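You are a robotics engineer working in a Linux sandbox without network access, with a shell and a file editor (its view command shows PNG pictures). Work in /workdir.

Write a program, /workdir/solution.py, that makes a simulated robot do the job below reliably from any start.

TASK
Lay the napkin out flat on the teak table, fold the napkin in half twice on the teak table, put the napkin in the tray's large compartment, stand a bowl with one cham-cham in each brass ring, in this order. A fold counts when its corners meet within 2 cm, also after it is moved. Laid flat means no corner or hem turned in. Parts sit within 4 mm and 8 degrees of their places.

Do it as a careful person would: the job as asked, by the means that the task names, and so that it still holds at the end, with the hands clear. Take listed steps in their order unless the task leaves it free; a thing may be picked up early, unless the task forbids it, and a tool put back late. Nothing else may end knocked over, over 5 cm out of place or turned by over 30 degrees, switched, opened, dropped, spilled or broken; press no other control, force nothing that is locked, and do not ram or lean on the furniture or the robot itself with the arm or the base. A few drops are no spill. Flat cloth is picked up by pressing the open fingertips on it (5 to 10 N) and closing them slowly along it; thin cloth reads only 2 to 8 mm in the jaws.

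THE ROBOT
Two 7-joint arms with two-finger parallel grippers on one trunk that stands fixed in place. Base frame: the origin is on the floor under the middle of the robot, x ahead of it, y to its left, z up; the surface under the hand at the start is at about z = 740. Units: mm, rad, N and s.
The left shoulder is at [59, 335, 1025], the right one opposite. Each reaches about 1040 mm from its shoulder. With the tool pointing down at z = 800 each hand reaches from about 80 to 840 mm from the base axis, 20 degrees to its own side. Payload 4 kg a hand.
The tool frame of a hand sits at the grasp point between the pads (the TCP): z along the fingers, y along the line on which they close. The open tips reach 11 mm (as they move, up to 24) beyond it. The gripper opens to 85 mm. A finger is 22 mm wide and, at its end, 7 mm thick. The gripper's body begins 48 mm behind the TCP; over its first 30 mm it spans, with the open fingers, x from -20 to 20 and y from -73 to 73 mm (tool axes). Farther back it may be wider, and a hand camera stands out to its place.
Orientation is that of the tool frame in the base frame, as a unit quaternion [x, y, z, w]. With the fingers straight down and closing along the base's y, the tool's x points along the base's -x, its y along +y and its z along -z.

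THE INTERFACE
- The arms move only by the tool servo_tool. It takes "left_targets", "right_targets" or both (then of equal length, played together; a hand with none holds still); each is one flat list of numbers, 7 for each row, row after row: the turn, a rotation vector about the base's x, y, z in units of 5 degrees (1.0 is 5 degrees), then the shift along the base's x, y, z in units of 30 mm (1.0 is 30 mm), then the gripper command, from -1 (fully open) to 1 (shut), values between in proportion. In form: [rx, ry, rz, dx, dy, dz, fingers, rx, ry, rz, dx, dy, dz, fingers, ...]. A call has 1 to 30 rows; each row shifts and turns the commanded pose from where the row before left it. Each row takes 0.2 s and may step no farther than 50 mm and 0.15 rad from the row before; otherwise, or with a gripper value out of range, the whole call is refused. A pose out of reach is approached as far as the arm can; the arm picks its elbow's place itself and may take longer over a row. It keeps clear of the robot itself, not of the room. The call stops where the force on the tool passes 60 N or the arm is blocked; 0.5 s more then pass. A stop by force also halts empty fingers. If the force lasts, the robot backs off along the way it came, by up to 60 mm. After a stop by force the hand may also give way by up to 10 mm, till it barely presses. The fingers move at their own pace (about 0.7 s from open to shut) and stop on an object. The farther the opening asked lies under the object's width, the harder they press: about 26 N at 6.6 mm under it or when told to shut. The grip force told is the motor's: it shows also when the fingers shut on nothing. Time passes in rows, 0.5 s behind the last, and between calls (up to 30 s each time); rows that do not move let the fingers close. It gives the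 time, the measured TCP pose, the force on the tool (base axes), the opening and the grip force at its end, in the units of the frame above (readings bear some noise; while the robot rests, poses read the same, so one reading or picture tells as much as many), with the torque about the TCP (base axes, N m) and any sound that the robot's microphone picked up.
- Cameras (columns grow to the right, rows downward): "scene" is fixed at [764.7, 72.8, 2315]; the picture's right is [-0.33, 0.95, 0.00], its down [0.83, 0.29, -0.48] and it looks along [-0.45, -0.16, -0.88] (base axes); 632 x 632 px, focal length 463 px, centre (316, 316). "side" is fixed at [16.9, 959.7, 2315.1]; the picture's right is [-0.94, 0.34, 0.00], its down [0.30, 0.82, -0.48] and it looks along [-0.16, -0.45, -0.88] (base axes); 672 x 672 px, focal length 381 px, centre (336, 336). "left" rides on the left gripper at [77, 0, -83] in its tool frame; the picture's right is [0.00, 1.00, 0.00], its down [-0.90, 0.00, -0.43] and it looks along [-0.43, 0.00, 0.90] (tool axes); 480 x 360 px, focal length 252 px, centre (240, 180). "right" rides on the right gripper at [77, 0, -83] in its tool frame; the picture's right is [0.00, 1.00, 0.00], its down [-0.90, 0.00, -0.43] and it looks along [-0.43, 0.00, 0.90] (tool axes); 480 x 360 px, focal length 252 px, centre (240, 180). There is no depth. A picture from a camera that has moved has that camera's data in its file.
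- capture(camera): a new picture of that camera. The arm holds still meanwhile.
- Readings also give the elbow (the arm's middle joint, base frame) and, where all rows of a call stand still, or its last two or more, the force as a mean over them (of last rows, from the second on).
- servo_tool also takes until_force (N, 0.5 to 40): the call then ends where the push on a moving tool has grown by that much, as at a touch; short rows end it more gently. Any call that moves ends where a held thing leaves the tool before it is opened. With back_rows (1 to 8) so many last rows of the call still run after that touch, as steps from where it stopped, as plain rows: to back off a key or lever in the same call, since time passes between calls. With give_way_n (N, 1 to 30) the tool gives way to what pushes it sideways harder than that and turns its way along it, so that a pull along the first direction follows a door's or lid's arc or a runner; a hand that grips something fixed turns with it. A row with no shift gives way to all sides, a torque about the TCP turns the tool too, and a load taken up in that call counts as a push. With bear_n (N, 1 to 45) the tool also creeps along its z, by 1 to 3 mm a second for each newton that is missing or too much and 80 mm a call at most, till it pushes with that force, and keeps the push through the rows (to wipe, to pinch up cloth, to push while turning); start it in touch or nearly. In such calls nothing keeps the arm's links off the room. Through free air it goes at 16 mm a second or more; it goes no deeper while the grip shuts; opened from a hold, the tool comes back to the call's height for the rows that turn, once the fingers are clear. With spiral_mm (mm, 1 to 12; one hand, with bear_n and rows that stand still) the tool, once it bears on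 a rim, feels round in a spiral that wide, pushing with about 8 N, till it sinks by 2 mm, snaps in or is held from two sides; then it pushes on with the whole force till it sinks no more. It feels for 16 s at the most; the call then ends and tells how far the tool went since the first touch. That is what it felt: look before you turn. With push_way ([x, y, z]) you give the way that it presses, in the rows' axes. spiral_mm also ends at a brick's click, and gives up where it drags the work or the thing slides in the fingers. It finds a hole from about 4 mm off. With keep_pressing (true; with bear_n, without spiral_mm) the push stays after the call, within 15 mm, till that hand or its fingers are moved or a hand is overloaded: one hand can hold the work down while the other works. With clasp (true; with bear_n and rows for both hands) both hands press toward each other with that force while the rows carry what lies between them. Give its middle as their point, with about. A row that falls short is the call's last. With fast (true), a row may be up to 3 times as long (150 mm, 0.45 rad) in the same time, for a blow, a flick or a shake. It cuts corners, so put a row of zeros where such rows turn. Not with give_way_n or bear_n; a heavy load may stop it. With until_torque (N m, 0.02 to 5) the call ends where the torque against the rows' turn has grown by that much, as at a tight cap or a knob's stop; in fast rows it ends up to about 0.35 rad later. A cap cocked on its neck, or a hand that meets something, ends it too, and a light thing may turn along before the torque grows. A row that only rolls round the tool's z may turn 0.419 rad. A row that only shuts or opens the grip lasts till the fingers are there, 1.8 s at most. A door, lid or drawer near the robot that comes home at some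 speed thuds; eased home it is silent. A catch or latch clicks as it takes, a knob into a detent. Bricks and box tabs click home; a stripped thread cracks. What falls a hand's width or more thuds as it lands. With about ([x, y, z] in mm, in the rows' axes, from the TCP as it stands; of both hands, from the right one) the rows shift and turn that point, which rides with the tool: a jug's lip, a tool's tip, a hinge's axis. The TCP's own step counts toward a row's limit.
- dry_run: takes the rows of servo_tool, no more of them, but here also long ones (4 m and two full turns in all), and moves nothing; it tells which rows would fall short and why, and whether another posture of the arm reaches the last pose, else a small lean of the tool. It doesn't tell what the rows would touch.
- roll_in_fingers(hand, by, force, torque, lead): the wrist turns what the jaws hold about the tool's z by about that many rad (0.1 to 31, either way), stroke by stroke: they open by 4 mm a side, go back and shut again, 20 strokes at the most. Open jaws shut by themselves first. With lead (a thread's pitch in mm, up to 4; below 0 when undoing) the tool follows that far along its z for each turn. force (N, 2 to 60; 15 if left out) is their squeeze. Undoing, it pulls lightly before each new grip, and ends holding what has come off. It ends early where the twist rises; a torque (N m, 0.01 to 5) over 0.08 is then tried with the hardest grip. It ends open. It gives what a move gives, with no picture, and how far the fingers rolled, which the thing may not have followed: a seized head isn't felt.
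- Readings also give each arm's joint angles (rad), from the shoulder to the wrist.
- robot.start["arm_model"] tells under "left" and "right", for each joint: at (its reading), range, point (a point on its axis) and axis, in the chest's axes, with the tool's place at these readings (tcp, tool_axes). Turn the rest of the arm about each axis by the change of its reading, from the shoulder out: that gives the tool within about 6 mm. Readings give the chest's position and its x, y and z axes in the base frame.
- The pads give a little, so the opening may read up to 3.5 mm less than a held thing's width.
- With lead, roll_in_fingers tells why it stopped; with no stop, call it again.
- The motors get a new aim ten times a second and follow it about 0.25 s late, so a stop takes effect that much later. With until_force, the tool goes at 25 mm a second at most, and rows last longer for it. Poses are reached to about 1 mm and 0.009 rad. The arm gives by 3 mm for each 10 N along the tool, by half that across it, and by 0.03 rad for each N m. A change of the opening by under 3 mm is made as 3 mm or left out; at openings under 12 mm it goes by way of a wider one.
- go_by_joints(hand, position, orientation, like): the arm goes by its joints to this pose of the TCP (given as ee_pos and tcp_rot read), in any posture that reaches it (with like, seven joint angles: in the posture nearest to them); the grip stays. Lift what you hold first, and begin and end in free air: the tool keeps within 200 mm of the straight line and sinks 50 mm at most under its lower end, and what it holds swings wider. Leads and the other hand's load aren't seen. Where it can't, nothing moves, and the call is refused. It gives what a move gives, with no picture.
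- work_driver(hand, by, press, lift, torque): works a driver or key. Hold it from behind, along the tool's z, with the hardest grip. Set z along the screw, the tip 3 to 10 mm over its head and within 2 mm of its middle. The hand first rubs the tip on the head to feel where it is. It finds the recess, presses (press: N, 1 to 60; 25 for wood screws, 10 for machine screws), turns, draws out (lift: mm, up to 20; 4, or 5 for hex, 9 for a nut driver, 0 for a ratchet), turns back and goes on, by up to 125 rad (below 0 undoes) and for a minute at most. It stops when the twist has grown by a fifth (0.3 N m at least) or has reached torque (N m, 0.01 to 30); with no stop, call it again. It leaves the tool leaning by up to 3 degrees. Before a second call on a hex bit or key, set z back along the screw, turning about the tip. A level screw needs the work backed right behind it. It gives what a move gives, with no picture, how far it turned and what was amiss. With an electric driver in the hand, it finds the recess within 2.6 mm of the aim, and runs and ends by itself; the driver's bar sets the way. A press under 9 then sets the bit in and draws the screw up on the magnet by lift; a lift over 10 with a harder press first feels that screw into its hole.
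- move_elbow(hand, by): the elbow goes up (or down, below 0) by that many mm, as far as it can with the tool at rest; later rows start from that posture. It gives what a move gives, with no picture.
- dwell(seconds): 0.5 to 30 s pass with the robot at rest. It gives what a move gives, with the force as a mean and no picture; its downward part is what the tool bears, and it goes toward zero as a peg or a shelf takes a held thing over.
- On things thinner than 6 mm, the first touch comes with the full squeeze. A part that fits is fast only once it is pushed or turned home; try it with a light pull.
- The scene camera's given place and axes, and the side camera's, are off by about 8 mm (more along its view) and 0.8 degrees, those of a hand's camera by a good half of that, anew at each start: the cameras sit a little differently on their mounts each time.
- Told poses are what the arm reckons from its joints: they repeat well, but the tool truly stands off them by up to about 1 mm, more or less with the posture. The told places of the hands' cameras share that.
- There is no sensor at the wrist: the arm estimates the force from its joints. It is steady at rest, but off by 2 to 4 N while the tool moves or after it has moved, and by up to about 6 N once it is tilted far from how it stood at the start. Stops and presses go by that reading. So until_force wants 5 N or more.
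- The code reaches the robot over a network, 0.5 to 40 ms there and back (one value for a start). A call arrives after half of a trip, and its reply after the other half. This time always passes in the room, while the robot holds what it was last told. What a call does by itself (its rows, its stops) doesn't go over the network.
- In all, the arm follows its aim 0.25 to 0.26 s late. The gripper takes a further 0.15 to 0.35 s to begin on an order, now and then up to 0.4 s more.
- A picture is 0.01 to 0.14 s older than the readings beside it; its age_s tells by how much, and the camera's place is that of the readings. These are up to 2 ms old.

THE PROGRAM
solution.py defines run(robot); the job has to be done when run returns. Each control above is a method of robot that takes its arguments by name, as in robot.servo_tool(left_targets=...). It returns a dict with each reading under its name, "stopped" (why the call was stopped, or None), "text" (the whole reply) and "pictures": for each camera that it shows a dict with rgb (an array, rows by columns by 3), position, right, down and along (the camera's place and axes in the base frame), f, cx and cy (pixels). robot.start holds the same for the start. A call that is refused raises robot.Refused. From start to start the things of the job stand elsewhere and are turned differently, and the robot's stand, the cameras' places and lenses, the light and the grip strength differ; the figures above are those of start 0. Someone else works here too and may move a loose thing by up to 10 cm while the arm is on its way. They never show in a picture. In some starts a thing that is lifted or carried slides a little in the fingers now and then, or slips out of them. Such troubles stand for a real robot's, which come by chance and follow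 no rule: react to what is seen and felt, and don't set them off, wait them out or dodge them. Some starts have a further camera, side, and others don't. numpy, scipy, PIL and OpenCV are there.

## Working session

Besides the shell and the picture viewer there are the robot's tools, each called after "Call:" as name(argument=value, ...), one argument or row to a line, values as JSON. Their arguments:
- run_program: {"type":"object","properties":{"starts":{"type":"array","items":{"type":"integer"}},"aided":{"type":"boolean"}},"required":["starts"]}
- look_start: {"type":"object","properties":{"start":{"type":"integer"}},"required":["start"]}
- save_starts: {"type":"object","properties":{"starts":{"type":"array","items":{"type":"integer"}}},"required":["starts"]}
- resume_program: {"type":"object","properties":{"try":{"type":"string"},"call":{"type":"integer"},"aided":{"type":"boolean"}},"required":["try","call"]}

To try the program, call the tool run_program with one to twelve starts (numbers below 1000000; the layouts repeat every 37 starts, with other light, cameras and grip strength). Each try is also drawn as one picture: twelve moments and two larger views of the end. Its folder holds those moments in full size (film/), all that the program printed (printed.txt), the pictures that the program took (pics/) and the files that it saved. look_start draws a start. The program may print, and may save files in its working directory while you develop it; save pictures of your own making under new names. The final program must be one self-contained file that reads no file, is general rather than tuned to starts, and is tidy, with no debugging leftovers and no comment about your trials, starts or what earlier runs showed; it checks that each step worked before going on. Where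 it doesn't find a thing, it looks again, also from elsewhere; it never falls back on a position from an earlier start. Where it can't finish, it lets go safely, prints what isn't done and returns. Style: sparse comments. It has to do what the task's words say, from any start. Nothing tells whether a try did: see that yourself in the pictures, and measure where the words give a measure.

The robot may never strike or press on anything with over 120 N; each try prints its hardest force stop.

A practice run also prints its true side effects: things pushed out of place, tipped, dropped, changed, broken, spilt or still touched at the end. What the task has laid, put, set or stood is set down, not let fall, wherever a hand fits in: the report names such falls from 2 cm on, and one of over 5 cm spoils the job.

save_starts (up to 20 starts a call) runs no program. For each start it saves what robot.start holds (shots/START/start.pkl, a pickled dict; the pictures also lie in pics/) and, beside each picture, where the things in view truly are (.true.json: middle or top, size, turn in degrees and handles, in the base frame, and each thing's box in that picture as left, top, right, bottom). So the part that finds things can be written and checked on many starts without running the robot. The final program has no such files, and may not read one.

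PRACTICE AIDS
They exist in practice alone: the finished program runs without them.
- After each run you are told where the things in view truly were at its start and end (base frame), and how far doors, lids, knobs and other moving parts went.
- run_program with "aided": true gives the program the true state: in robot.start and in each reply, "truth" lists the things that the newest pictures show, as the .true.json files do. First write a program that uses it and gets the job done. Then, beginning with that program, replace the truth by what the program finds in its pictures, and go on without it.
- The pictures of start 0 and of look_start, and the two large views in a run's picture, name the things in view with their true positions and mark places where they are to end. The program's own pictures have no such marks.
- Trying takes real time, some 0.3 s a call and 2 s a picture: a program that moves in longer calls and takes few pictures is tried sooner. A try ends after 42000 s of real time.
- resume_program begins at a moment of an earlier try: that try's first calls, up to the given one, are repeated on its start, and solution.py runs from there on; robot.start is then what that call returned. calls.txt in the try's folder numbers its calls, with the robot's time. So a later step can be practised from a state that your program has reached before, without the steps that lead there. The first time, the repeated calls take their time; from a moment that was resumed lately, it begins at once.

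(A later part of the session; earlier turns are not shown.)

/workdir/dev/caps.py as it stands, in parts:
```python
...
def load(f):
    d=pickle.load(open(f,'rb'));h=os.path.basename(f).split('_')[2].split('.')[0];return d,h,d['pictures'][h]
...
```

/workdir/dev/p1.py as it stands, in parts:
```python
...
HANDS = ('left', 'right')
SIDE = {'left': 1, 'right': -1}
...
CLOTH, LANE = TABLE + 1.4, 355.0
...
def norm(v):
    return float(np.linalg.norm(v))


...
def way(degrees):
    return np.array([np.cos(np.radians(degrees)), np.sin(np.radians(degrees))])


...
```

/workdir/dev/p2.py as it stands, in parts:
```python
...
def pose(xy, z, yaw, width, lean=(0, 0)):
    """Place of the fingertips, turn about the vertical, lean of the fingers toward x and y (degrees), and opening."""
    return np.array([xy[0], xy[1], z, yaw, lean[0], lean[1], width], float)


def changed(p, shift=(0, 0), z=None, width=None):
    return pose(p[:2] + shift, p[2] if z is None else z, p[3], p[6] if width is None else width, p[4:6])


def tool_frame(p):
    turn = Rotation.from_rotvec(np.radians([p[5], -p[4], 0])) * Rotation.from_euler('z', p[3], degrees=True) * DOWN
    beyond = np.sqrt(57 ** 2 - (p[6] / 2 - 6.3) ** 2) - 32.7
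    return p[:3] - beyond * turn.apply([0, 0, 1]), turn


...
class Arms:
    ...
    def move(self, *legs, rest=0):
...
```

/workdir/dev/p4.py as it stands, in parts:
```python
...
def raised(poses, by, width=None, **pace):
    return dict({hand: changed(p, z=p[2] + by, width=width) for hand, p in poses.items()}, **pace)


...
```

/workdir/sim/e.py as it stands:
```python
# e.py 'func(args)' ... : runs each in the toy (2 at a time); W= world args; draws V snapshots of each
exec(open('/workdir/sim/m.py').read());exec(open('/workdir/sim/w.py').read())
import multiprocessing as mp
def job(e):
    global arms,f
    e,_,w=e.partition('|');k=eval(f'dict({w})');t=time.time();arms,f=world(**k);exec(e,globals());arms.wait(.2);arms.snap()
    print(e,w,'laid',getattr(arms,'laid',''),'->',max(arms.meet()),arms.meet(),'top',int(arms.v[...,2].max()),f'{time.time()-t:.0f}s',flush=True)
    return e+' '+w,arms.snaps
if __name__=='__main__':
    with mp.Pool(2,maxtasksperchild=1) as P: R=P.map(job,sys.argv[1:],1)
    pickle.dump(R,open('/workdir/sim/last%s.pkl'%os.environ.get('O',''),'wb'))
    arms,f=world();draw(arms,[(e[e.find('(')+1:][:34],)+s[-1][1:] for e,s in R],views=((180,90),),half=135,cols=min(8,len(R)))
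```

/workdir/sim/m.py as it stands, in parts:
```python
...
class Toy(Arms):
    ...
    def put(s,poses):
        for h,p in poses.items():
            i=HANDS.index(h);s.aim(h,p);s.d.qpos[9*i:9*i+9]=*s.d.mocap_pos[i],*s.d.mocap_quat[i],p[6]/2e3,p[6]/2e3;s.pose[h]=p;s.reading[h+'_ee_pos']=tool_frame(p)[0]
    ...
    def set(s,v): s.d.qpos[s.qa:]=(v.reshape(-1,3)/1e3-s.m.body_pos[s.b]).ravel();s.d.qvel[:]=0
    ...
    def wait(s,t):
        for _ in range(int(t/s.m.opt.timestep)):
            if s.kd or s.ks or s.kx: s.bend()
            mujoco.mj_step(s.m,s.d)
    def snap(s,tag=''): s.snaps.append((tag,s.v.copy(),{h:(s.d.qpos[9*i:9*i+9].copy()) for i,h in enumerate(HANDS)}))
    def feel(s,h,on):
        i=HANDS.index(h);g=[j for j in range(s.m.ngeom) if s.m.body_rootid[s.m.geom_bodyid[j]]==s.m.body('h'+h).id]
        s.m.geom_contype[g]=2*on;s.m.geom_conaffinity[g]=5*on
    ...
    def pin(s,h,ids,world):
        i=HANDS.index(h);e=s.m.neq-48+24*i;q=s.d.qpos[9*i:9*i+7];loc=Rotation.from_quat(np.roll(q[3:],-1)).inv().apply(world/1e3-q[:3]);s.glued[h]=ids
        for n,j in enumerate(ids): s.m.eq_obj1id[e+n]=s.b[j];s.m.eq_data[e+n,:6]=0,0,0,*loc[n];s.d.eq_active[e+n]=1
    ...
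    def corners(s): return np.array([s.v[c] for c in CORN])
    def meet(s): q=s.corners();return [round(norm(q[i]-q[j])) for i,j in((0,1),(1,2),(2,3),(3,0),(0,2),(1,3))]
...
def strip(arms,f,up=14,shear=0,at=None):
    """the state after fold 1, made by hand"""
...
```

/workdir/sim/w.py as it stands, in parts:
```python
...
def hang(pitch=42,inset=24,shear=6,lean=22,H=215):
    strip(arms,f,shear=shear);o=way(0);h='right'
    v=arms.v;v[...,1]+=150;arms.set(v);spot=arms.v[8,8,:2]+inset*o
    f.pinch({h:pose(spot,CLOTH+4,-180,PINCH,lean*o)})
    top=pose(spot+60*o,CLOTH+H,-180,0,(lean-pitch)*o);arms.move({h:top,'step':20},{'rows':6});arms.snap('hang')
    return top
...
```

View /workdir/dev/t.png

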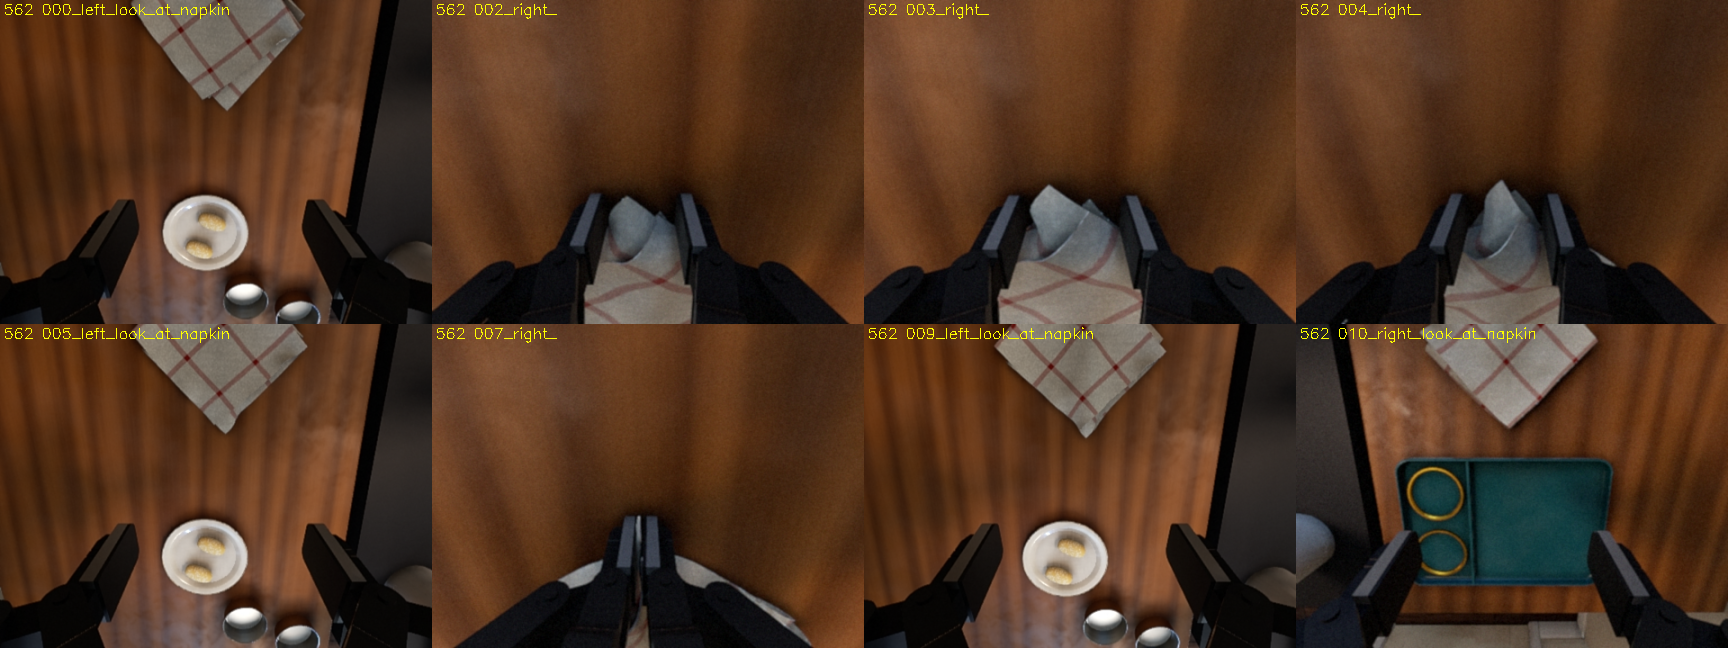

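```bash
cd /workdir
cat sim/m.py; cat sim/vv.py sim/go.sh
```

```text
# my own toy model of napkin + two grippers, driven by the same Folder code
import os;os.environ['OMP_NUM_THREADS']='1';os.environ['OPENBLAS_NUM_THREADS']='1'
import sys,time,pickle,mujoco,warnings;warnings.simplefilter("ignore");mujoco.set_mju_user_warning(lambda s:None)
for p in ('p1','p2','p3','p4'): exec(open(f'/workdir/dev/{p}.py').read())
np.set_printoptions(precision=1,suppress=True,linewidth=200)
N=17;CORN=[(N-1,0),(N-1,N-1),(0,N-1),(0,0)]
def xml(young=1e2,mass=.02,mu=.8,table=.5,dt=.001,tray=(0,0),its=100,flip=1,rad=.0007,damp=.0001,solver='CG',hard=.97,**k):
    g=''.join(f'''<body name="m{h}" mocap="true" pos="0 {s} 1"/><body name="h{h}" pos="0 {s} 1" gravcomp="1"><freejoint/><inertial pos="0 0 0" mass="1" diaginertia=".01 .01 .01"/>'''+
      ''.join(f'''<body gravcomp="1"><joint name="j{h}{k}" type="slide" axis="0 {sg} 0" damping="60" armature=".3" range="0 .05"/><geom type="mesh" mesh="f" pos="0 {sg*.0035} -.022" mass=".05" friction="1.2" contype="2" conaffinity="5" solref=".004 1" solimp="{hard} {hard} .001" priority="1"/></body>''' for k,sg in((0,1),(1,-1)))+'</body>' for h,s in SIDE.items())
    tx,ty=np.array(tray)/1e3
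    t=''.join(f'<geom type="box" pos="{tx+x} {ty+y} {.74+z/2}" size="{a} {b} {z/2}" friction="{table}" contype="1" conaffinity="0"/>' for x,y,a,b,z in((0,0,.155,.105,.004),(0,.103,.155,.002,.018),(0,-.103,.155,.002,.018),(.153,0,.002,.105,.018),(-.052,0,.002,.105,.018)))
    pts=''.join(f'<body name="v{i*N+j}" pos="{(i-8)*.0194} {(j-8)*.0194} 0"><joint type="slide" axis="1 0 0"/><joint type="slide" axis="0 1 0"/><joint type="slide" axis="0 0 1"/><geom size="{rad}" mass="{mass/N/N}" friction=".01" contype="0" conaffinity="1"/></body>' for i in range(N) for j in range(N));el=[]
    for i in range(N-1):
        for j in range(N-1):
            a,b,c,d=i*N+j,(i+1)*N+j,(i+1)*N+j+1,i*N+j+1
            el+=[a,b,d,b,c,d] if flip else [a,b,c,a,c,d]
    patches='';E=np.array(el).reshape(16,16,6);P=k.get('patch',4)
    for i in range(0,16,P):
        for j in range(0,16,P):
            u,inv=np.unique(E[i:i+P,j:j+P],return_inverse=True)
            patches+=f"""<flex name="p{i}_{j}" dim="2" body="{' '.join(f'v{x}' for x in u)}" vertex="{'0 0 0 '*len(u)}" element="{' '.join(map(str,inv.ravel()))}" radius="{rad}"><contact contype="4" conaffinity="6" selfcollide="auto" internal="false" friction="{mu}" solref=".006 1" solimp=".9 .95 .001" condim="3"/></flex>"""
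    return f'''<mujoco><size memory="200M"/><option timestep="{dt}" solver="{solver}" iterations="{its}" tolerance="1e-6" jacobian="sparse" integrator="Euler" cone="{k.get('cone','pyramidal')}" impratio="{k.get('imp',1)}"/>
<asset><mesh name="f" vertex="-0.011 -0.0035 -0.022 -0.011 -0.0035 0.022 -0.011 0.0035 -0.022 -0.011 0.0035 0.022 0.011 -0.0035 -0.022 0.011 -0.0035 0.022 0.011 0.0035 -0.022 0.011 0.0035 0.022"/></asset><default><geom solref=".004 1" solimp="{hard} {hard} .001"/></default><worldbody><geom type="plane" size="2 2 .1" pos="0 0 .74" friction="{table}" contype="1" conaffinity="0"/>{t}{g}
{pts}</worldbody><deformable><flex name="c" dim="2" body="{' '.join(f'v{i}' for i in range(N*N))}" vertex="{'0 0 0 '*N*N}" element="{' '.join(map(str,el))}" radius="{rad}">
<elasticity young="{young}" poisson="0" thickness=".001" elastic2d="bend" damping="{damp}"/>
<contact contype="0" conaffinity="0" selfcollide="none" internal="false"/></flex>{patches}</deformable>
<equality><flex flex="c" solref=".004 1" solimp="{k.get('soft',.95)} .99 .001"/>{''.join(f'<weld body1="m{h}" body2="h{h}" solref=".035 1" solimp=".2 .2 .001"/><joint joint1="j{h}0" joint2="j{h}1" solref=".005 1"/>' for h in HANDS)}{''.join(f'<connect body1="v{i}" body2="h{h}" anchor="0 0 0" active="false" solref=".004 1" solimp=".99 .99 .001"/>' for h in HANDS for i in range(24))}</equality>
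<actuator>{''.join(f'<position joint="j{h}{k}" kp="8000" forcerange="-30 30" forcelimited="true"/>' for h in HANDS for k in(0,1))}</actuator></mujoco>'''
class Toy(Arms):
    def __init__(s,**k):
        s.m=mujoco.MjModel.from_xml_string(xml(**k));s.d=mujoco.MjData(s.m);s.pose={h:aside(h) for h in HANDS};s.drift={};s.wall=9999;s.snaps=[];s.shut=k.get('shut',3.5);s.glued={};s.T=.2
        s.reading={h+'_joint angles':[0]*7 for h in HANDS};s.b=s.m.flex_vertbodyid[:N*N];s.qa=s.m.jnt_qposadr[s.m.body_jntadr[s.b]][0];s.m.dof_damping[16:]=k.get('air',2e-4)
        s.put(s.pose);s.kd,s.ks,s.kx=k.get('kd',1.6e-5),k.get('ks',0),k.get('kx',0);el=s.m.flex_elem.reshape(-1,3)[:512];E={}
        for t in el:
            for a in range(3): E.setdefault(tuple(sorted((t[a],t[a-1]))),[]).append(t[a-2])
        s.H=np.array([(*e,*o) for e,o in E.items() if len(o)==2]);I=np.arange(N*N).reshape(N,N);s.rest=s.m.body_pos[s.b].copy()
        s.S=np.r_[np.c_[I[2:].ravel(),I[:-2].ravel()],np.c_[I[:,2:].ravel(),I[:,:-2].ravel()]] if not s.kx else s.H[:,2:];s.L=np.linalg.norm(s.rest[s.S[:,0]]-s.rest[s.S[:,1]],axis=1)
    def bend(s):
        x=s.d.qpos[s.qa:].reshape(-1,3)+s.rest;F=np.zeros((N*N,3))
        def add(i,g):
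            for c in range(3): F[:,c]+=np.bincount(i,g[:,c],N*N)
        if s.kd:
            a,b,c,d=(x[i] for i in s.H.T);e=b-a;l=np.linalg.norm(e,axis=1)[:,None];n1,n2=np.cross(e,c-a),np.cross(d-a,e);A1,A2=(n1*n1).sum(1)[:,None],(n2*n2).sum(1)[:,None]
            th=np.arctan2((np.cross(n1,n2)*e/l).sum(1),(n1*n2).sum(1))[:,None];gc,gd=-l*n1/A1,-l*n2/A2;tc,td=((c-a)*e).sum(1)[:,None]/l**2,((d-a)*e).sum(1)[:,None]/l**2;M=-s.kd*th*(l/.0194)**2
            add(s.H.T.ravel(),np.vstack([M*g for g in(-(1-tc)*gc-(1-td)*gd,-tc*gc-td*gd,gc,gd)]))
        if s.ks or s.kx:
            e=x[s.S[:,0]]-x[s.S[:,1]];l=np.linalg.norm(e,axis=1)+1e-6;g=((s.ks or s.kx)*(s.L-l)/l)[:,None]*e;add(s.S.T.ravel(),np.vstack([g,-g]))
        s.d.qfrc_applied[16:]=F.ravel()
    def aim(s,h,p):
        i=HANDS.index(h);s.d.mocap_pos[i]=p[:3]/1e3;s.d.mocap_quat[i]=np.roll(tool_frame(p)[1].as_quat(),1);s.d.ctrl[2*i:2*i+2]=max(p[6],s.shut)/2e3
    def put(s,poses):
        for h,p in poses.items():
            i=HANDS.index(h);s.aim(h,p);s.d.qpos[9*i:9*i+9]=*s.d.mocap_pos[i],*s.d.mocap_quat[i],p[6]/2e3,p[6]/2e3;s.pose[h]=p;s.reading[h+'_ee_pos']=tool_frame(p)[0]
    def travel(s,t): s.put({h:t.get(h,aside(h)) for h in HANDS})
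    @property
    def v(s): return 1e3*(s.d.qpos[s.qa:].reshape(-1,3)+s.m.body_pos[s.b]).reshape(N,N,3)
    def set(s,v): s.d.qpos[s.qa:]=(v.reshape(-1,3)/1e3-s.m.body_pos[s.b]).ravel();s.d.qvel[:]=0
    def width(s,h): i=HANDS.index(h);return max(1.01,1e3*s.d.qpos[9*i+7:9*i+9].sum())
    def force(s,h):
        i=HANDS.index(h);return s.d.efc_force[s.d.efc_type==0][7*i:7*i+3]*1.0 if 0 else (s.d.qpos[9*i:9*i+3]-s.d.mocap_pos[i])*3300
    def wait(s,t):
        for _ in range(int(t/s.m.opt.timestep)):
            if s.kd or s.ks or s.kx: s.bend()
            mujoco.mj_step(s.m,s.d)
    def snap(s,tag=''): s.snaps.append((tag,s.v.copy(),{h:(s.d.qpos[9*i:9*i+9].copy()) for i,h in enumerate(HANDS)}))
    def feel(s,h,on):
        i=HANDS.index(h);g=[j for j in range(s.m.ngeom) if s.m.body_rootid[s.m.geom_bodyid[j]]==s.m.body('h'+h).id]
        s.m.geom_contype[g]=2*on;s.m.geom_conaffinity[g]=5*on
    def glue(s,h,width):
        e=s.m.neq-48+24*HANDS.index(h)
        if width>9 and h in s.glued: s.d.eq_active[e:e+24]=0;s.glued.pop(h);s.feel(h,1)
    def pin(s,h,ids,world):
        i=HANDS.index(h);e=s.m.neq-48+24*i;q=s.d.qpos[9*i:9*i+7];loc=Rotation.from_quat(np.roll(q[3:],-1)).inv().apply(world/1e3-q[:3]);s.glued[h]=ids
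        for n,j in enumerate(ids): s.m.eq_obj1id[e+n]=s.b[j];s.m.eq_data[e+n,:6]=0,0,0,*loc[n];s.d.eq_active[e+n]=1
    def ideal(s,grips,still=None,top=()):
        s.put(grips);v=s.v.reshape(-1,3).copy();plan={}
        for h,g in grips.items():
            s.feel(h,0);a,c=way(g[3]),way(g[3]+90);x,y=(v[:,:2]-g[:2])@a,(v[:,:2]-g[:2])@c;band=abs(x)<17
            y0=y[band][np.argmin(abs(y[band]))];ids=np.flatnonzero(band&(abs(y-y0)<27));k=np.round((y[ids]-y0)/19.4)
            lay=np.array([sum((abs(x[ids]-x[j])<9.7)&(k==kj)&(v[ids,2]<v[j,2])) for j,kj in zip(ids,k)])
            if h in top: ids,k,lay=ids[lay>0],k[lay>0],lay[lay>0]*0
            plan[h]=ids,k,lay,g[:2]+np.outer(x[ids],a),c,y0,(still[h]*g[6]/2 if still else np.zeros(2))
        for t in np.linspace(0,1,60):
            for h,(ids,k,lay,base,c,y0,sh) in plan.items():
                s.aim(h,changed(grips[h],t*sh,width=(1-t)*grips[h][6]));half=(1-t)*19.4+t*(.8+1.6*lay)
                w=np.c_[base+np.outer(k*half+(1-t)*y0,c)+t*sh,740.8+1.5*lay+(k==0)*np.sqrt(19.4**2-((1-t)*19.4+t*1.5)**2)]
                u=min(1,5*t);s.pin(h,ids,u*w+(1-u)*v[ids])
            s.wait(.02)
        s.pose.update({h:changed(g,plan[h][-1],width=0) for h,g in grips.items()});s.snap('shut');s.move(raised(dict((h,s.pose[h]) for h in grips),22,step=9))
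    def play(s,path):
        k=10
        for a,b in zip(path,path[1:]):
            for j in range(k):
                for h in b: s.aim(h,a[h]+(b[h]-a[h])*(j+1)/k)
                s.wait(s.T/k+1e-9)
            s.snap()
            for h in b: s.glue(h,b[h][6])
        s.wait(.2);s.pose.update(path[-1]);s.reading.update({h+'_ee_pos':tool_frame(p)[0] for h,p in path[-1].items()})
    def corners(s): return np.array([s.v[c] for c in CORN])
    def meet(s): q=s.corners();return [round(norm(q[i]-q[j])) for i,j in((0,1),(1,2),(2,3),(3,0),(0,2),(1,3))]
class Seen:
    def __init__(s,arms):
        v=arms.v.reshape(-1,3);s.centre=v[:,:2].mean(0);m=np.zeros((1400,1400),'u1')
        for e in arms.m.flex_elem.reshape(-1,3)[:512]: cv2.fillPoly(m,[np.round(v[e,:2]+(0,700)).astype('i')[:,::-1].copy()],1)
        s.mask=m>0;s.plan=type('P',(),dict(origin=np.array([0,-700.]),scale=1));s.outline=Cloth.trace(s);s.area=m.sum()
    quadrangle=Cloth.quadrangle
def world(c=(583,-42),**k):
    c=np.array(c,float);arms=Toy(tray=c+(-100,-308),**k);sc=Scene(arms);sc.table=c+np.outer((-.5,.5),TABLE_SIZE);sc.tray=c+(-100,-308)+np.outer((-.5,.5),TRAY_SIZE);sc.plate=c+(0,300);sc.bowls=[]
    f=Folder(sc,None);f.centred=lambda h,g:g;f.pinch=arms.ideal
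    v=arms.v;v[...,:2]+=f.middle;v[...,2]=740.8;arms.set(v);return arms,f
def draw(arms,snaps,views=((0,90),(-35,25)),size=230,name='/workdir/dev/t%s.png'%os.environ.get('O',''),cols=8,half=150):
    el=arms.m.flex_elem.reshape(-1,3)[:512];ims=[];ij=np.mgrid[:N,:N].reshape(2,-1).T[el].mean(1)
    col=np.array([(235,90,80),(90,200,90),(100,130,245),(230,120,230)])[np.select([(ij[:,0]>8)&(ij[:,1]<8),ij[:,0]>8,ij[:,1]>8],[0,1,2],3)]
    for tag,v,hands in snaps:
        v=v.reshape(-1,3);c=(v.max(0)+v.min(0))/2;colm=[]
        for az,elv in views:
            d=np.array([*(np.cos(np.radians(elv))*way(az)),-np.sin(np.radians(elv))]);r=np.array([*way(az-90),0]);u=np.cross(r,d);k=size/2/half
            px=lambda p:np.round(16*(np.stack([(p-c)@r,-(p-c)@u],-1)*k+size/2)).astype('i')
            im=np.full((size,size,3),50,'u1')
            for t in np.arange(-200,201,50):
                for a,b in(((t,-200),(t,200)),((-200,t),(200,t))): cv2.line(im,*map(tuple,px(np.array([[*(c[:2]+a),740],[*(c[:2]+b),740]]))),(75,75,75),1,cv2.LINE_AA,4)
            zb=np.full((size,size),1e9);P=px(v)/16;dep=v@d;n=np.cross(v[el[:,1]]-v[el[:,0]],v[el[:,2]]-v[el[:,0]]);n/=np.linalg.norm(n,axis=1)[:,None]+1e-9
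            for e,cc,nn in zip(el,col,n):
                p=P[e];lo=np.maximum(np.floor(p.min(0)).astype(int),0);hi=np.minimum(np.ceil(p.max(0)).astype(int)+1,size);M=np.c_[p,np.ones(3)]
                if (hi<=lo).any() or abs(np.linalg.det(M))<1e-3: continue
                X,Y=np.meshgrid(np.arange(lo[0],hi[0]),np.arange(lo[1],hi[1]));w=np.dstack([X,Y,np.ones(X.shape)])@np.linalg.inv(M);z=w@dep[e];sl=(slice(lo[1],hi[1]),slice(lo[0],hi[0]))
                ok=(w>-.02).all(-1)&(z<zb[sl]);zb[sl][ok]=z[ok];im[sl][ok]=(cc*(.45+.55*abs(nn@unit(d+.6*r-.6*u)))*(1-.25*(w.min(-1)<.05))[...,None])[ok]
            for q in hands.values():
                R=Rotation.from_quat(np.roll(q[3:7],-1))
                for sg in(1,-1): cv2.polylines(im,[px(q[:3]*1e3+R.apply([(x,sg*(q[7]*1e3+3),z) for x,z in((-11,-44),(-11,0),(11,0),(11,-44))]))],0,(255,255,0),1,cv2.LINE_AA,4)
            colm.append(im)
        im=np.vstack(colm);cv2.putText(im,tag,(3,13),0,.42,(255,255,255),1);ims.append(im)
    ims+=[ims[0]*0]*(-len(ims)%cols);cv2.imwrite(name,np.vstack([np.hstack(ims[i:i+cols]) for i in range(0,len(ims),cols)])[...,::-1])
def some(snaps,n,a=0): return [(f'{i} '+snaps[i][0],)+snaps[i][1:] for i in np.linspace(a,len(snaps)-1,n).round().astype(int)]
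def strip(arms,f,up=14,shear=0,at=None):
    """the state after fold 1, made by hand"""
    v=arms.v;x0=f.front+25 if at is None else at
    for i in range(N):
        k=abs(i-8);top=i>8
        v[i,:,0]=x0+(0 if k==0 else np.sqrt(19.4**2-(up-(3 if top else 0))**2)+(k-1)*19.4)
        v[i,:,2]=740.75+(up if k==0 else 1.6*top+1.4*(top and k==1));v[i,:,1]-=shear*k/8*top
    arms.set(v);arms.wait(.6)
# vv.py tag az,el ... : the snapshot with that tag of each job in last.pkl
exec(open('/workdir/sim/m.py').read())
R=pickle.load(open('/workdir/sim/last%s.pkl'%os.environ.get('I',''),'rb'));arms,f=world();S=[]
for e,s in R:
    for t in sys.argv[1].split(','): S+=[(t+' '+e[e.find('(')+1:][:26],)+x[1:] for x in s if x[0]==t][-1:] if t!='end' else [('end',)+s[-1][1:]]
draw(arms,S,views=[eval(a) for a in sys.argv[2:]],cols=min(8,len(S)),size=int(os.environ.get('Z',200)),half=140)
#!/bin/bash
# go.sh n : runs sim/jobs$n
cd /workdir; mapfile -t J < sim/jobs$1; O=s$1 python3 sim/e.py "${J[@]}" > sim/out$1 2>&1; grep -v '^  ' sim/out$1 | sort
```

```bash
cd /workdir; cat >> sim/w.py <<'E'
def clamp(h):
    p=arms.pose[h];v=arms.v.reshape(-1,3);loc=tool_frame(p)[1].inv().apply(v-p[:3]);ok=(abs(loc[:,0])<17)&(abs(loc[:,1])<6)&(loc[:,2]<4)&(loc[:,2]>-44);ids=np.flatnonzero(ok)[:24]
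    if os.environ.get('V'): print('  held',h,*[(divmod(int(j),N),loc[j].round().astype(int).tolist()) for j in ids])
    arms.pin(h,ids,v[ids]);arms.feel(h,0);arms.pose[h]=changed(p,width=0)
def rev(d=28,mv=1,brush=90,low=5,over=15,shear=6,W=66,rel=56,pull=0,arc=.85,inset=14,past=(0,0),slow=1):
    strip(arms,f,shear=shear);v=arms.v;v[...,1]+=120;arms.set(v);v=arms.v
    Kt=(v[0,16,:2]+v[16,16,:2])/2;Mt=v[8,16,:2].copy();u=way(45);w=way(135)
    g={'left':pose(Kt+(11-d)*u,740.1,225,W),'right':pose(Mt+(11-d)*w,740.1,-45,W) if mv else pose(Mt+(12,-inset),740.6,-90,44)}
    arms.put({h:changed(p,z=790) for h,p in g.items()});arms.move(dict(g,step=15))
    s={'left':changed(g['left'],width=3.6),'right':changed(g['right'],(0,0) if mv else (20,0),width=3.6)}
    arms.move(dict(s,rows=9),{});arms.snap('grip')
    for h in HANDS: clamp(h)
    s={h:changed(p,width=0) for h,p in s.items()};y0=s['left'][1]
    def at(y,z,sh={}): return {h:changed(p,np.array([pull*SIDE[h]/2,y-y0])+sh.get(h,0),CLOTH+z) for h,p in s.items()}
    L=292;yt=y0-110
    arms.move(dict(at(y0-10,120),step=25),dict(at(yt+brush,L+25),step=25),{'rows':5});arms.snap('hang');L=CLOTH+L+25-arms.v[...,2].min()
    arms.move(dict(at(yt+brush,L+6),step=20),dict(at(yt-25,L-24),step=20*slow),dict(at(yt-95,L-75),step=22),dict(at(yt-150-over,L-135),step=22),{'rows':2});arms.snap('half')
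    v=arms.v;Kb=(v[0,0,:2]+v[16,0,:2])/2;Mb=v[8,0,:2].copy();arms.laid=round(norm(v[0,0]-v[16,0]));print('  lower',Kb,Mb,'L',L,'yt',yt)
    sh={'left':Kb-Kt+past,'right':Mb-Mt+past};R=140;cy=Kb[1]-155
    legs=[at(y0,low+arc*R*np.sin(np.radians(a)),{h:sh[h]-(0,R*(1-np.cos(np.radians(a)))) for h in HANDS}) for a in (80,60,40,20,8,0)]
    arms.move(*(dict(l,step=20) for l in legs),{});arms.snap('laid');v=arms.v
    o={h:changed(legs[-1][h],(0,0) if mv or h=='left' else (-16,0),width=rel if mv or h=='left' else 36) for h in HANDS}
    arms.move(dict(o,rows=6),{},dict(raised(o,40),step=12));arms.wait(.3);K=arms.corners();print('  end',(K-K[1]*(1,1,0)-(0,0,740)).round().tolist(),'M',arms.v[8,16]-arms.v[8,0])
E
V=1 python3 sim/e.py 'rev()' 'rev(mv=0)'; cat sim/v.py
```

```text
  held left ((1, 16), [-5, -1, 0]) ((15, 16), [-14, -2, -20]) ((16, 16), [-12, 3, -2])
  held right ((7, 16), [-7, 2, -1]) ((8, 16), [-9, -1, -20])
  lower [402.1  28.2] [337.4  -7.7] L 304.70537105469384 yt 96.13224103830152
  end [[72.0, -19.0, 1.0], [0.0, 0.0, 1.0], [-47.0, 22.0, 2.0], [-15.0, -1.0, 1.0]] M [ 23.5 -18.9  64.9]
rev()  laid 94 -> 125 [72, 54, 40, 88, 125, 17] top 823 71s
  held left ((0, 16), [15, -1, -1]) ((1, 15), [-12, -1, 0]) ((16, 16), [-12, -2, -12])
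  held right ((6, 15), [-8, 0, 0]) ((6, 16), [11, -1, 0]) ((7, 15), [-9, -1, -19]) ((7, 16), [10, -1, -20]) ((8, 15), [-11, -1, -39]) ((8, 16), [9, 1, -39]) ((9, 15), [-11, 1, -20]) ((9, 16), [8, 0, -20]) ((10, 15), [-12, 1, -1]) ((10, 16), [8, 1, -1])
  lower [403.6  17.3] [280.4 -32.7] L 267.95262640178146 yt 96.13224103830152
  end [[-1.0, -35.0, 1.0], [0.0, 0.0, 1.0], [-11.0, -10.0, 1.0], [-102.0, -36.0, 1.0]] M [ 3.4 47.4 24.5]
rev(mv=0)  laid 63 -> 110 [36, 15, 96, 101, 27, 110] top 843 72s
# v.py idx,idx n from az,el ... : film of the last experiments
exec(open('/workdir/sim/m.py').read());R=pickle.load(open('/workdir/sim/last%s.pkl'%os.environ.get('I',''),'rb'));arms,f=world();out=[]
for i in sys.argv[1].split(','): s=R[int(i)][1];out+=some(s,int(sys.argv[2]),int(sys.argv[3]))
draw(arms,out,views=[eval(a) for a in sys.argv[4:]],half=float(os.environ.get('H',130)),cols=8)
```

```bash
cd /workdir; H=190 python3 sim/v.py 0,1 8 10 0,15 -90,15
```

```text
(no output)
```

View /workdir/dev/t.png

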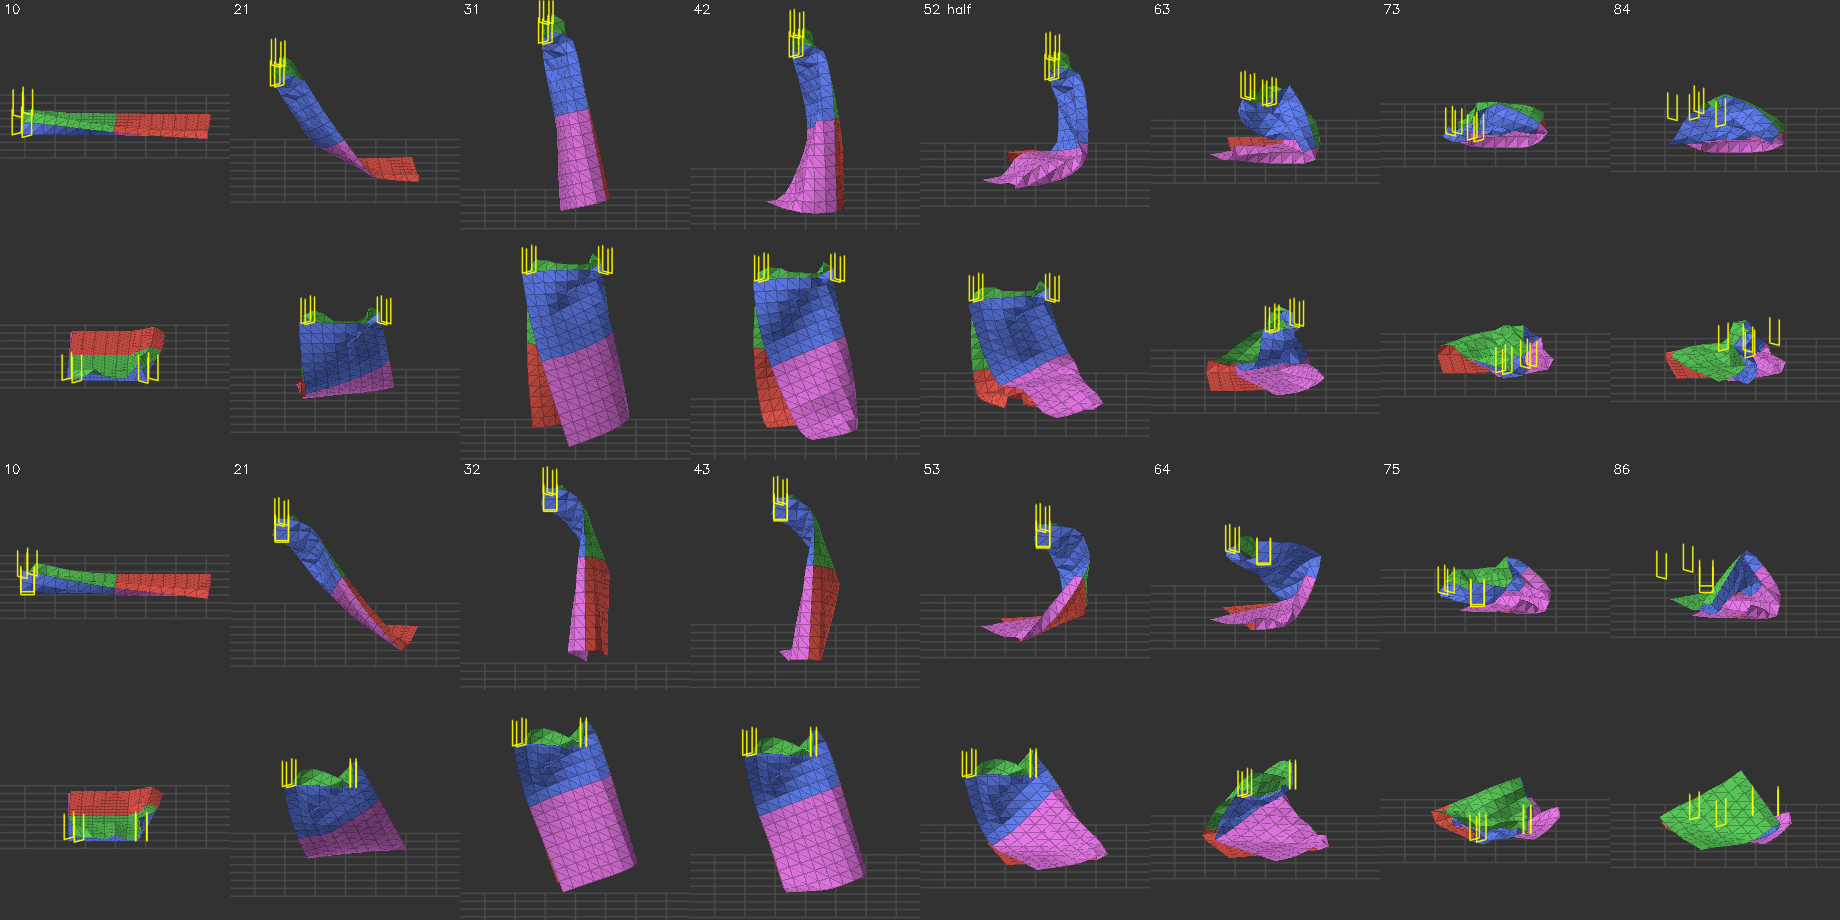

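```bash
cd /workdir
cat > dev/t18.py <<'E'
import glob,pickle,numpy as np,sys
np.set_printoptions(precision=0,suppress=True,linewidth=220)
for r in sorted(glob.glob('runs/04[78]*')+glob.glob('runs/058*')):
    L=[pickle.load(open(f,'rb')) for f in sorted(glob.glob(r+'/cloth_*.pkl'))]
    for a,b in zip(L,L[1:]):
        if b['after'].startswith('fold_first') and not a['after'].startswith('fold') and a['truth'] and b['truth']:
            K=np.array(a['truth'][0]['own_corners']);c=K.mean(0);Q=np.array(b['truth'][0]['own_corners'])
            nm={(0,0):'NR',(0,1):'NL',(1,0):'FR',(1,1):'FL'};pos=[nm[int(k[0]>c[0]),int(k[1]>c[1])] for k in K]
            s=[np.linalg.norm(K[i]-K[j]) for i,j in((0,1),(1,2),(2,3),(3,0),(0,2),(1,3))]
            g=lambda n:Q[pos.index(n)]
            print(r[5:].replace('_start','/'),*pos,np.array(s),'z',K[:,2]-740,'| top-bottom R',g('FR')-g('NR'),'L',g('FL')-g('NL'),b['after'][10:])
E
python3 dev/t18.py
```

```text
047/485 FR FL NL NR [307. 310. 315. 312. 445. 435.] z [1. 2. 1. 1.] | top-bottom R [ 3. -4.  1.] L [  6. -10.   1.] 
047/486 FR FL NL NR [312. 307. 311. 312. 445. 433.] z [1. 1. 1. 2.] | top-bottom R [ 5. -8.  1.] L [ 10. -12.  -4.] 
047/491 NL NR FR FL [304. 313. 299. 303. 432. 430.] z [1. 1. 5. 1.] | top-bottom R [-24.   1. -11.] L [-35.  -6.  -1.] 
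047/495 FR FL NL NR [307. 313. 314. 307. 445. 432.] z [1. 1. 1. 1.] | top-bottom R [ 4. -4.  0.] L [  4. -10.   2.] 
047/496 FR FL NL NR [306. 310. 315. 315. 448. 434.] z [1. 1. 1. 1.] | top-bottom R [ 6. -2.  1.] L [ 1. -8.  1.] 
047/497 NL NR FR FL [315. 313. 308. 314. 446. 438.] z [1. 3. 1. 1.] | top-bottom R [-32. -13.   0.] L [ -6. -18.   2.] 
047/499 NR FR FL NL [311. 302. 308. 316. 443. 433.] z [1. 1. 7. 1.] | top-bottom R [-35.   1.   0.] L [  8. -13.   6.] 
047/500 NL NR FR FL [309. 311. 300. 311. 445. 425.] z [1. 1. 1. 1.] | top-bottom R [-22. -25. -10.] L [  5. -25.   1.] 
047/505 NR FR FL NL [312. 305. 308. 315. 441. 436.] z [1. 2. 1. 1.] | top-bottom R [ 4. 25.  3.] L [-40.  17.   1.] 
048/522 FR FL NL NR [306. 309. 311. 313. 444. 432.] z [1. 1. 1. 1.] | top-bottom R [ 5. -5.  0.] L [  4. -11.   1.] 
048/523 NL NR FR FL [317. 298. 311. 309. 442. 430.] z [ 2.  1.  1. 18.] | top-bottom R [-12. -21.   0.] L [  4. -26.  18.] 
048/526 NR FR FL NL [314. 308. 314. 313. 446. 437.] z [1. 1. 1. 1.] | top-bottom R [-1. 11.  0.] L [2. 6. 0.] 
048/528 NR FR FL NL [314. 303. 307. 316. 443. 434.] z [1. 1. 7. 1.] | top-bottom R [0. 9. 1.] L [4. 1. 5.] 
048/531 FR FL NL NR [304. 314. 314. 310. 448. 430.] z [1. 1. 1. 1.] | top-bottom R [ 3. -9.  0.] L [  6. -14.   1.] 
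048/532 FR FL NL NR [306. 314. 314. 314. 449. 433.] z [1. 1. 1. 1.] | top-bottom R [ 5. -6.  1.] L [  6. -14.   0.] 
048/535 NR FR FL NL [312. 308. 308. 317. 444. 436.] z [1. 1. 1. 1.] | top-bottom R [-3.  8.  1.] L [-1.  0.  1.] 
048/538 FR FL NL NR [305. 309. 304. 314. 443. 429.] z [1. 1. 1. 1.] | top-bottom R [ 5. -2.  1.] L [  2. -10.   0.] 
048/539 NR FR FL NL [314. 305. 315. 314. 447. 436.] z [1. 1. 1. 1.] | top-bottom R [2. 9. 2.] L [8. 3. 0.] 
048/544 NL NR FR FL [315. 317. 296. 304. 447. 423.] z [ 1.  1.  1. 15.] | top-bottom R [ 5. -2.  0.] L [ -9. -21.  18.] 
058/557 NL NR FR FL [312. 310. 311. 309. 441. 438.] z [1. 3. 1. 1.] | top-bottom R [ 8. -3.  0.] L [15. -3.  0.] 
058/558 FR FL NL NR [307. 314. 314. 302. 444. 431.] z [1. 1. 1. 1.] | top-bottom R [ 5. -1.  0.] L [ 2. -8.  1.] 
058/562 FR FL NL NR [304. 313. 315. 314. 449. 431.] z [1. 1. 1. 1.] | top-bottom R [ 5. -6.  0.] L [  4. -13.   1.] 
058/564 NR FR FL NL [317. 308. 298. 310. 443. 429.] z [1. 3. 5. 1.] | top-bottom R [2. 6. 3.] L [5. 5. 4.] 
058/566 FR FL NL NR [306. 311. 315. 312. 448. 431.] z [1. 2. 1. 1.] | top-bottom R [ 8. -5.  1.] L [  3. -10.   2.] 
058/567 NR FR FL NL [314. 307. 308. 314. 447. 432.] z [1. 1. 1. 1.] | top-bottom R [ 4. 11.  0.] L [7. 7. 0.] 
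058/580 FL NL NR FR [314. 314. 312. 306. 445. 436.] z [1. 1. 1. 4.] | top-bottom R [8. 4. 3.] L [3. 4. 0.] 
058/582 FR FL NL NR [306. 310. 311. 315. 448. 431.] z [1. 1. 1. 1.] | top-bottom R [ 3. -9.  0.] L [  5. -12.   1.] 
058/584 FR FL NL NR [306. 311. 312. 314. 446. 433.] z [1. 2. 1. 1.] | top-bottom R [ 4. -7.  0.] L [ 2. -7.  2.] 
058/585 FR FL NL NR [304. 312. 314. 306. 446. 428.] z [8. 2. 1. 1.] | top-bottom R [10. -2.  0.] L [ 1. -9.  2.] 
```

```bash
cd /workdir; python3 - <<'E'
s=open('sim/m.py').read()
s=s.replace('''<geom type="plane" size="2 2 .1" pos="0 0 .74" friction="{table}" contype="1" conaffinity="0"/>{t}''','''{top}{t}''')
s=s.replace("    pts=''.join(","""    e=k.get('edge');top=f'<geom type="plane" size="2 2 .1" pos="0 0 .74" friction="{table}" contype="1" conaffinity="0"/>'
    if e: top=f'<geom type="box" size=".4 .6 .02" pos="{e/1e3+.403} 0 .72" friction="{table}" contype="1" conaffinity="0"/><geom type="capsule" size=".003" fromto="{e/1e3+.003} -.5 .737 {e/1e3+.003} .5 .737" friction="{table}" contype="2" conaffinity="4" priority="2"/>'
    pts=''.join(""",1)
open('sim/m.py','w').write(s)
E
cat >> sim/w.py <<'E'
def edge(pitch=42,inset=24,shear=6,lean=22,E=293,turn=90,z=30,back=30,low=13,step=14,roll=0,go=270):
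    top=hang(pitch,inset,shear,lean,H=235);h='right';o=way(turn);n=way(0)
    def at(x,zz,w=0,k=1,r=0): return {h:pose((x,top[1]),CLOTH+zz,-180+turn*k,w,(lean-pitch)*way(turn*k)-r*roll*n)}
    arms.move(dict(at(E-back,235),step=15),{'rows':3},dict(at(E-back,z,r=1),step=20),{'rows':4});arms.snap('hang2');K=arms.corners();print('  hang',(K-K.mean(0)).round().tolist())
    arms.move(dict(at(E+20,z,r=1),step=step),dict(at(E+go-30,z,r=1),step=step),dict(at(E+go,low+4,r=1),step=9));arms.snap('laid');arms.laid=max(arms.meet())
    arms.move(dict(at(E+go+12,low+4,24),rows=2),{},dict(at(E+go+43,low+5,24),step=12),at(E+go+43,60,24))
E
V=1 python3 sim/e.py 'edge()|edge=293' 'edge(pitch=28)|edge=293' 'edge()|edge=293,flip=0' 'edge(turn=-90)|edge=293'; H=150 python3 sim/v.py 0,1 8 32 0,90 0,10 90,10
```

```text
  hang [[17.0, 8.0, 3.0], [-18.0, 5.0, 1.0], [-6.0, -8.0, -2.0], [6.0, -5.0, -2.0]]
edge(pitch=28) edge=293 laid 46 -> 38 [18, 17, 21, 19, 3, 38] top 772 114s
  hang [[20.0, -6.0, 50.0], [-59.0, 89.0, -0.0], [-5.0, -18.0, -48.0], [45.0, -65.0, -2.0]]
edge() edge=293 laid 56 -> 151 [123, 151, 10, 31, 36, 151] top 831 122s
  hang [[13.0, -22.0, 41.0], [-25.0, 63.0, -23.0], [-11.0, 11.0, -29.0], [23.0, -53.0, 11.0]]
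edge() edge=293,flip=0 laid 174 -> 64 [55, 55, 9, 9, 4, 64] top 766 106s
  hang [[-43.0, -40.0, -24.0], [31.0, 41.0, 38.0], [44.0, 29.0, 11.0], [-32.0, -30.0, -25.0]]
edge(turn=-90) edge=293 laid 148 -> 173 [173, 39, 8, 132, 139, 47] top 823 104s
```

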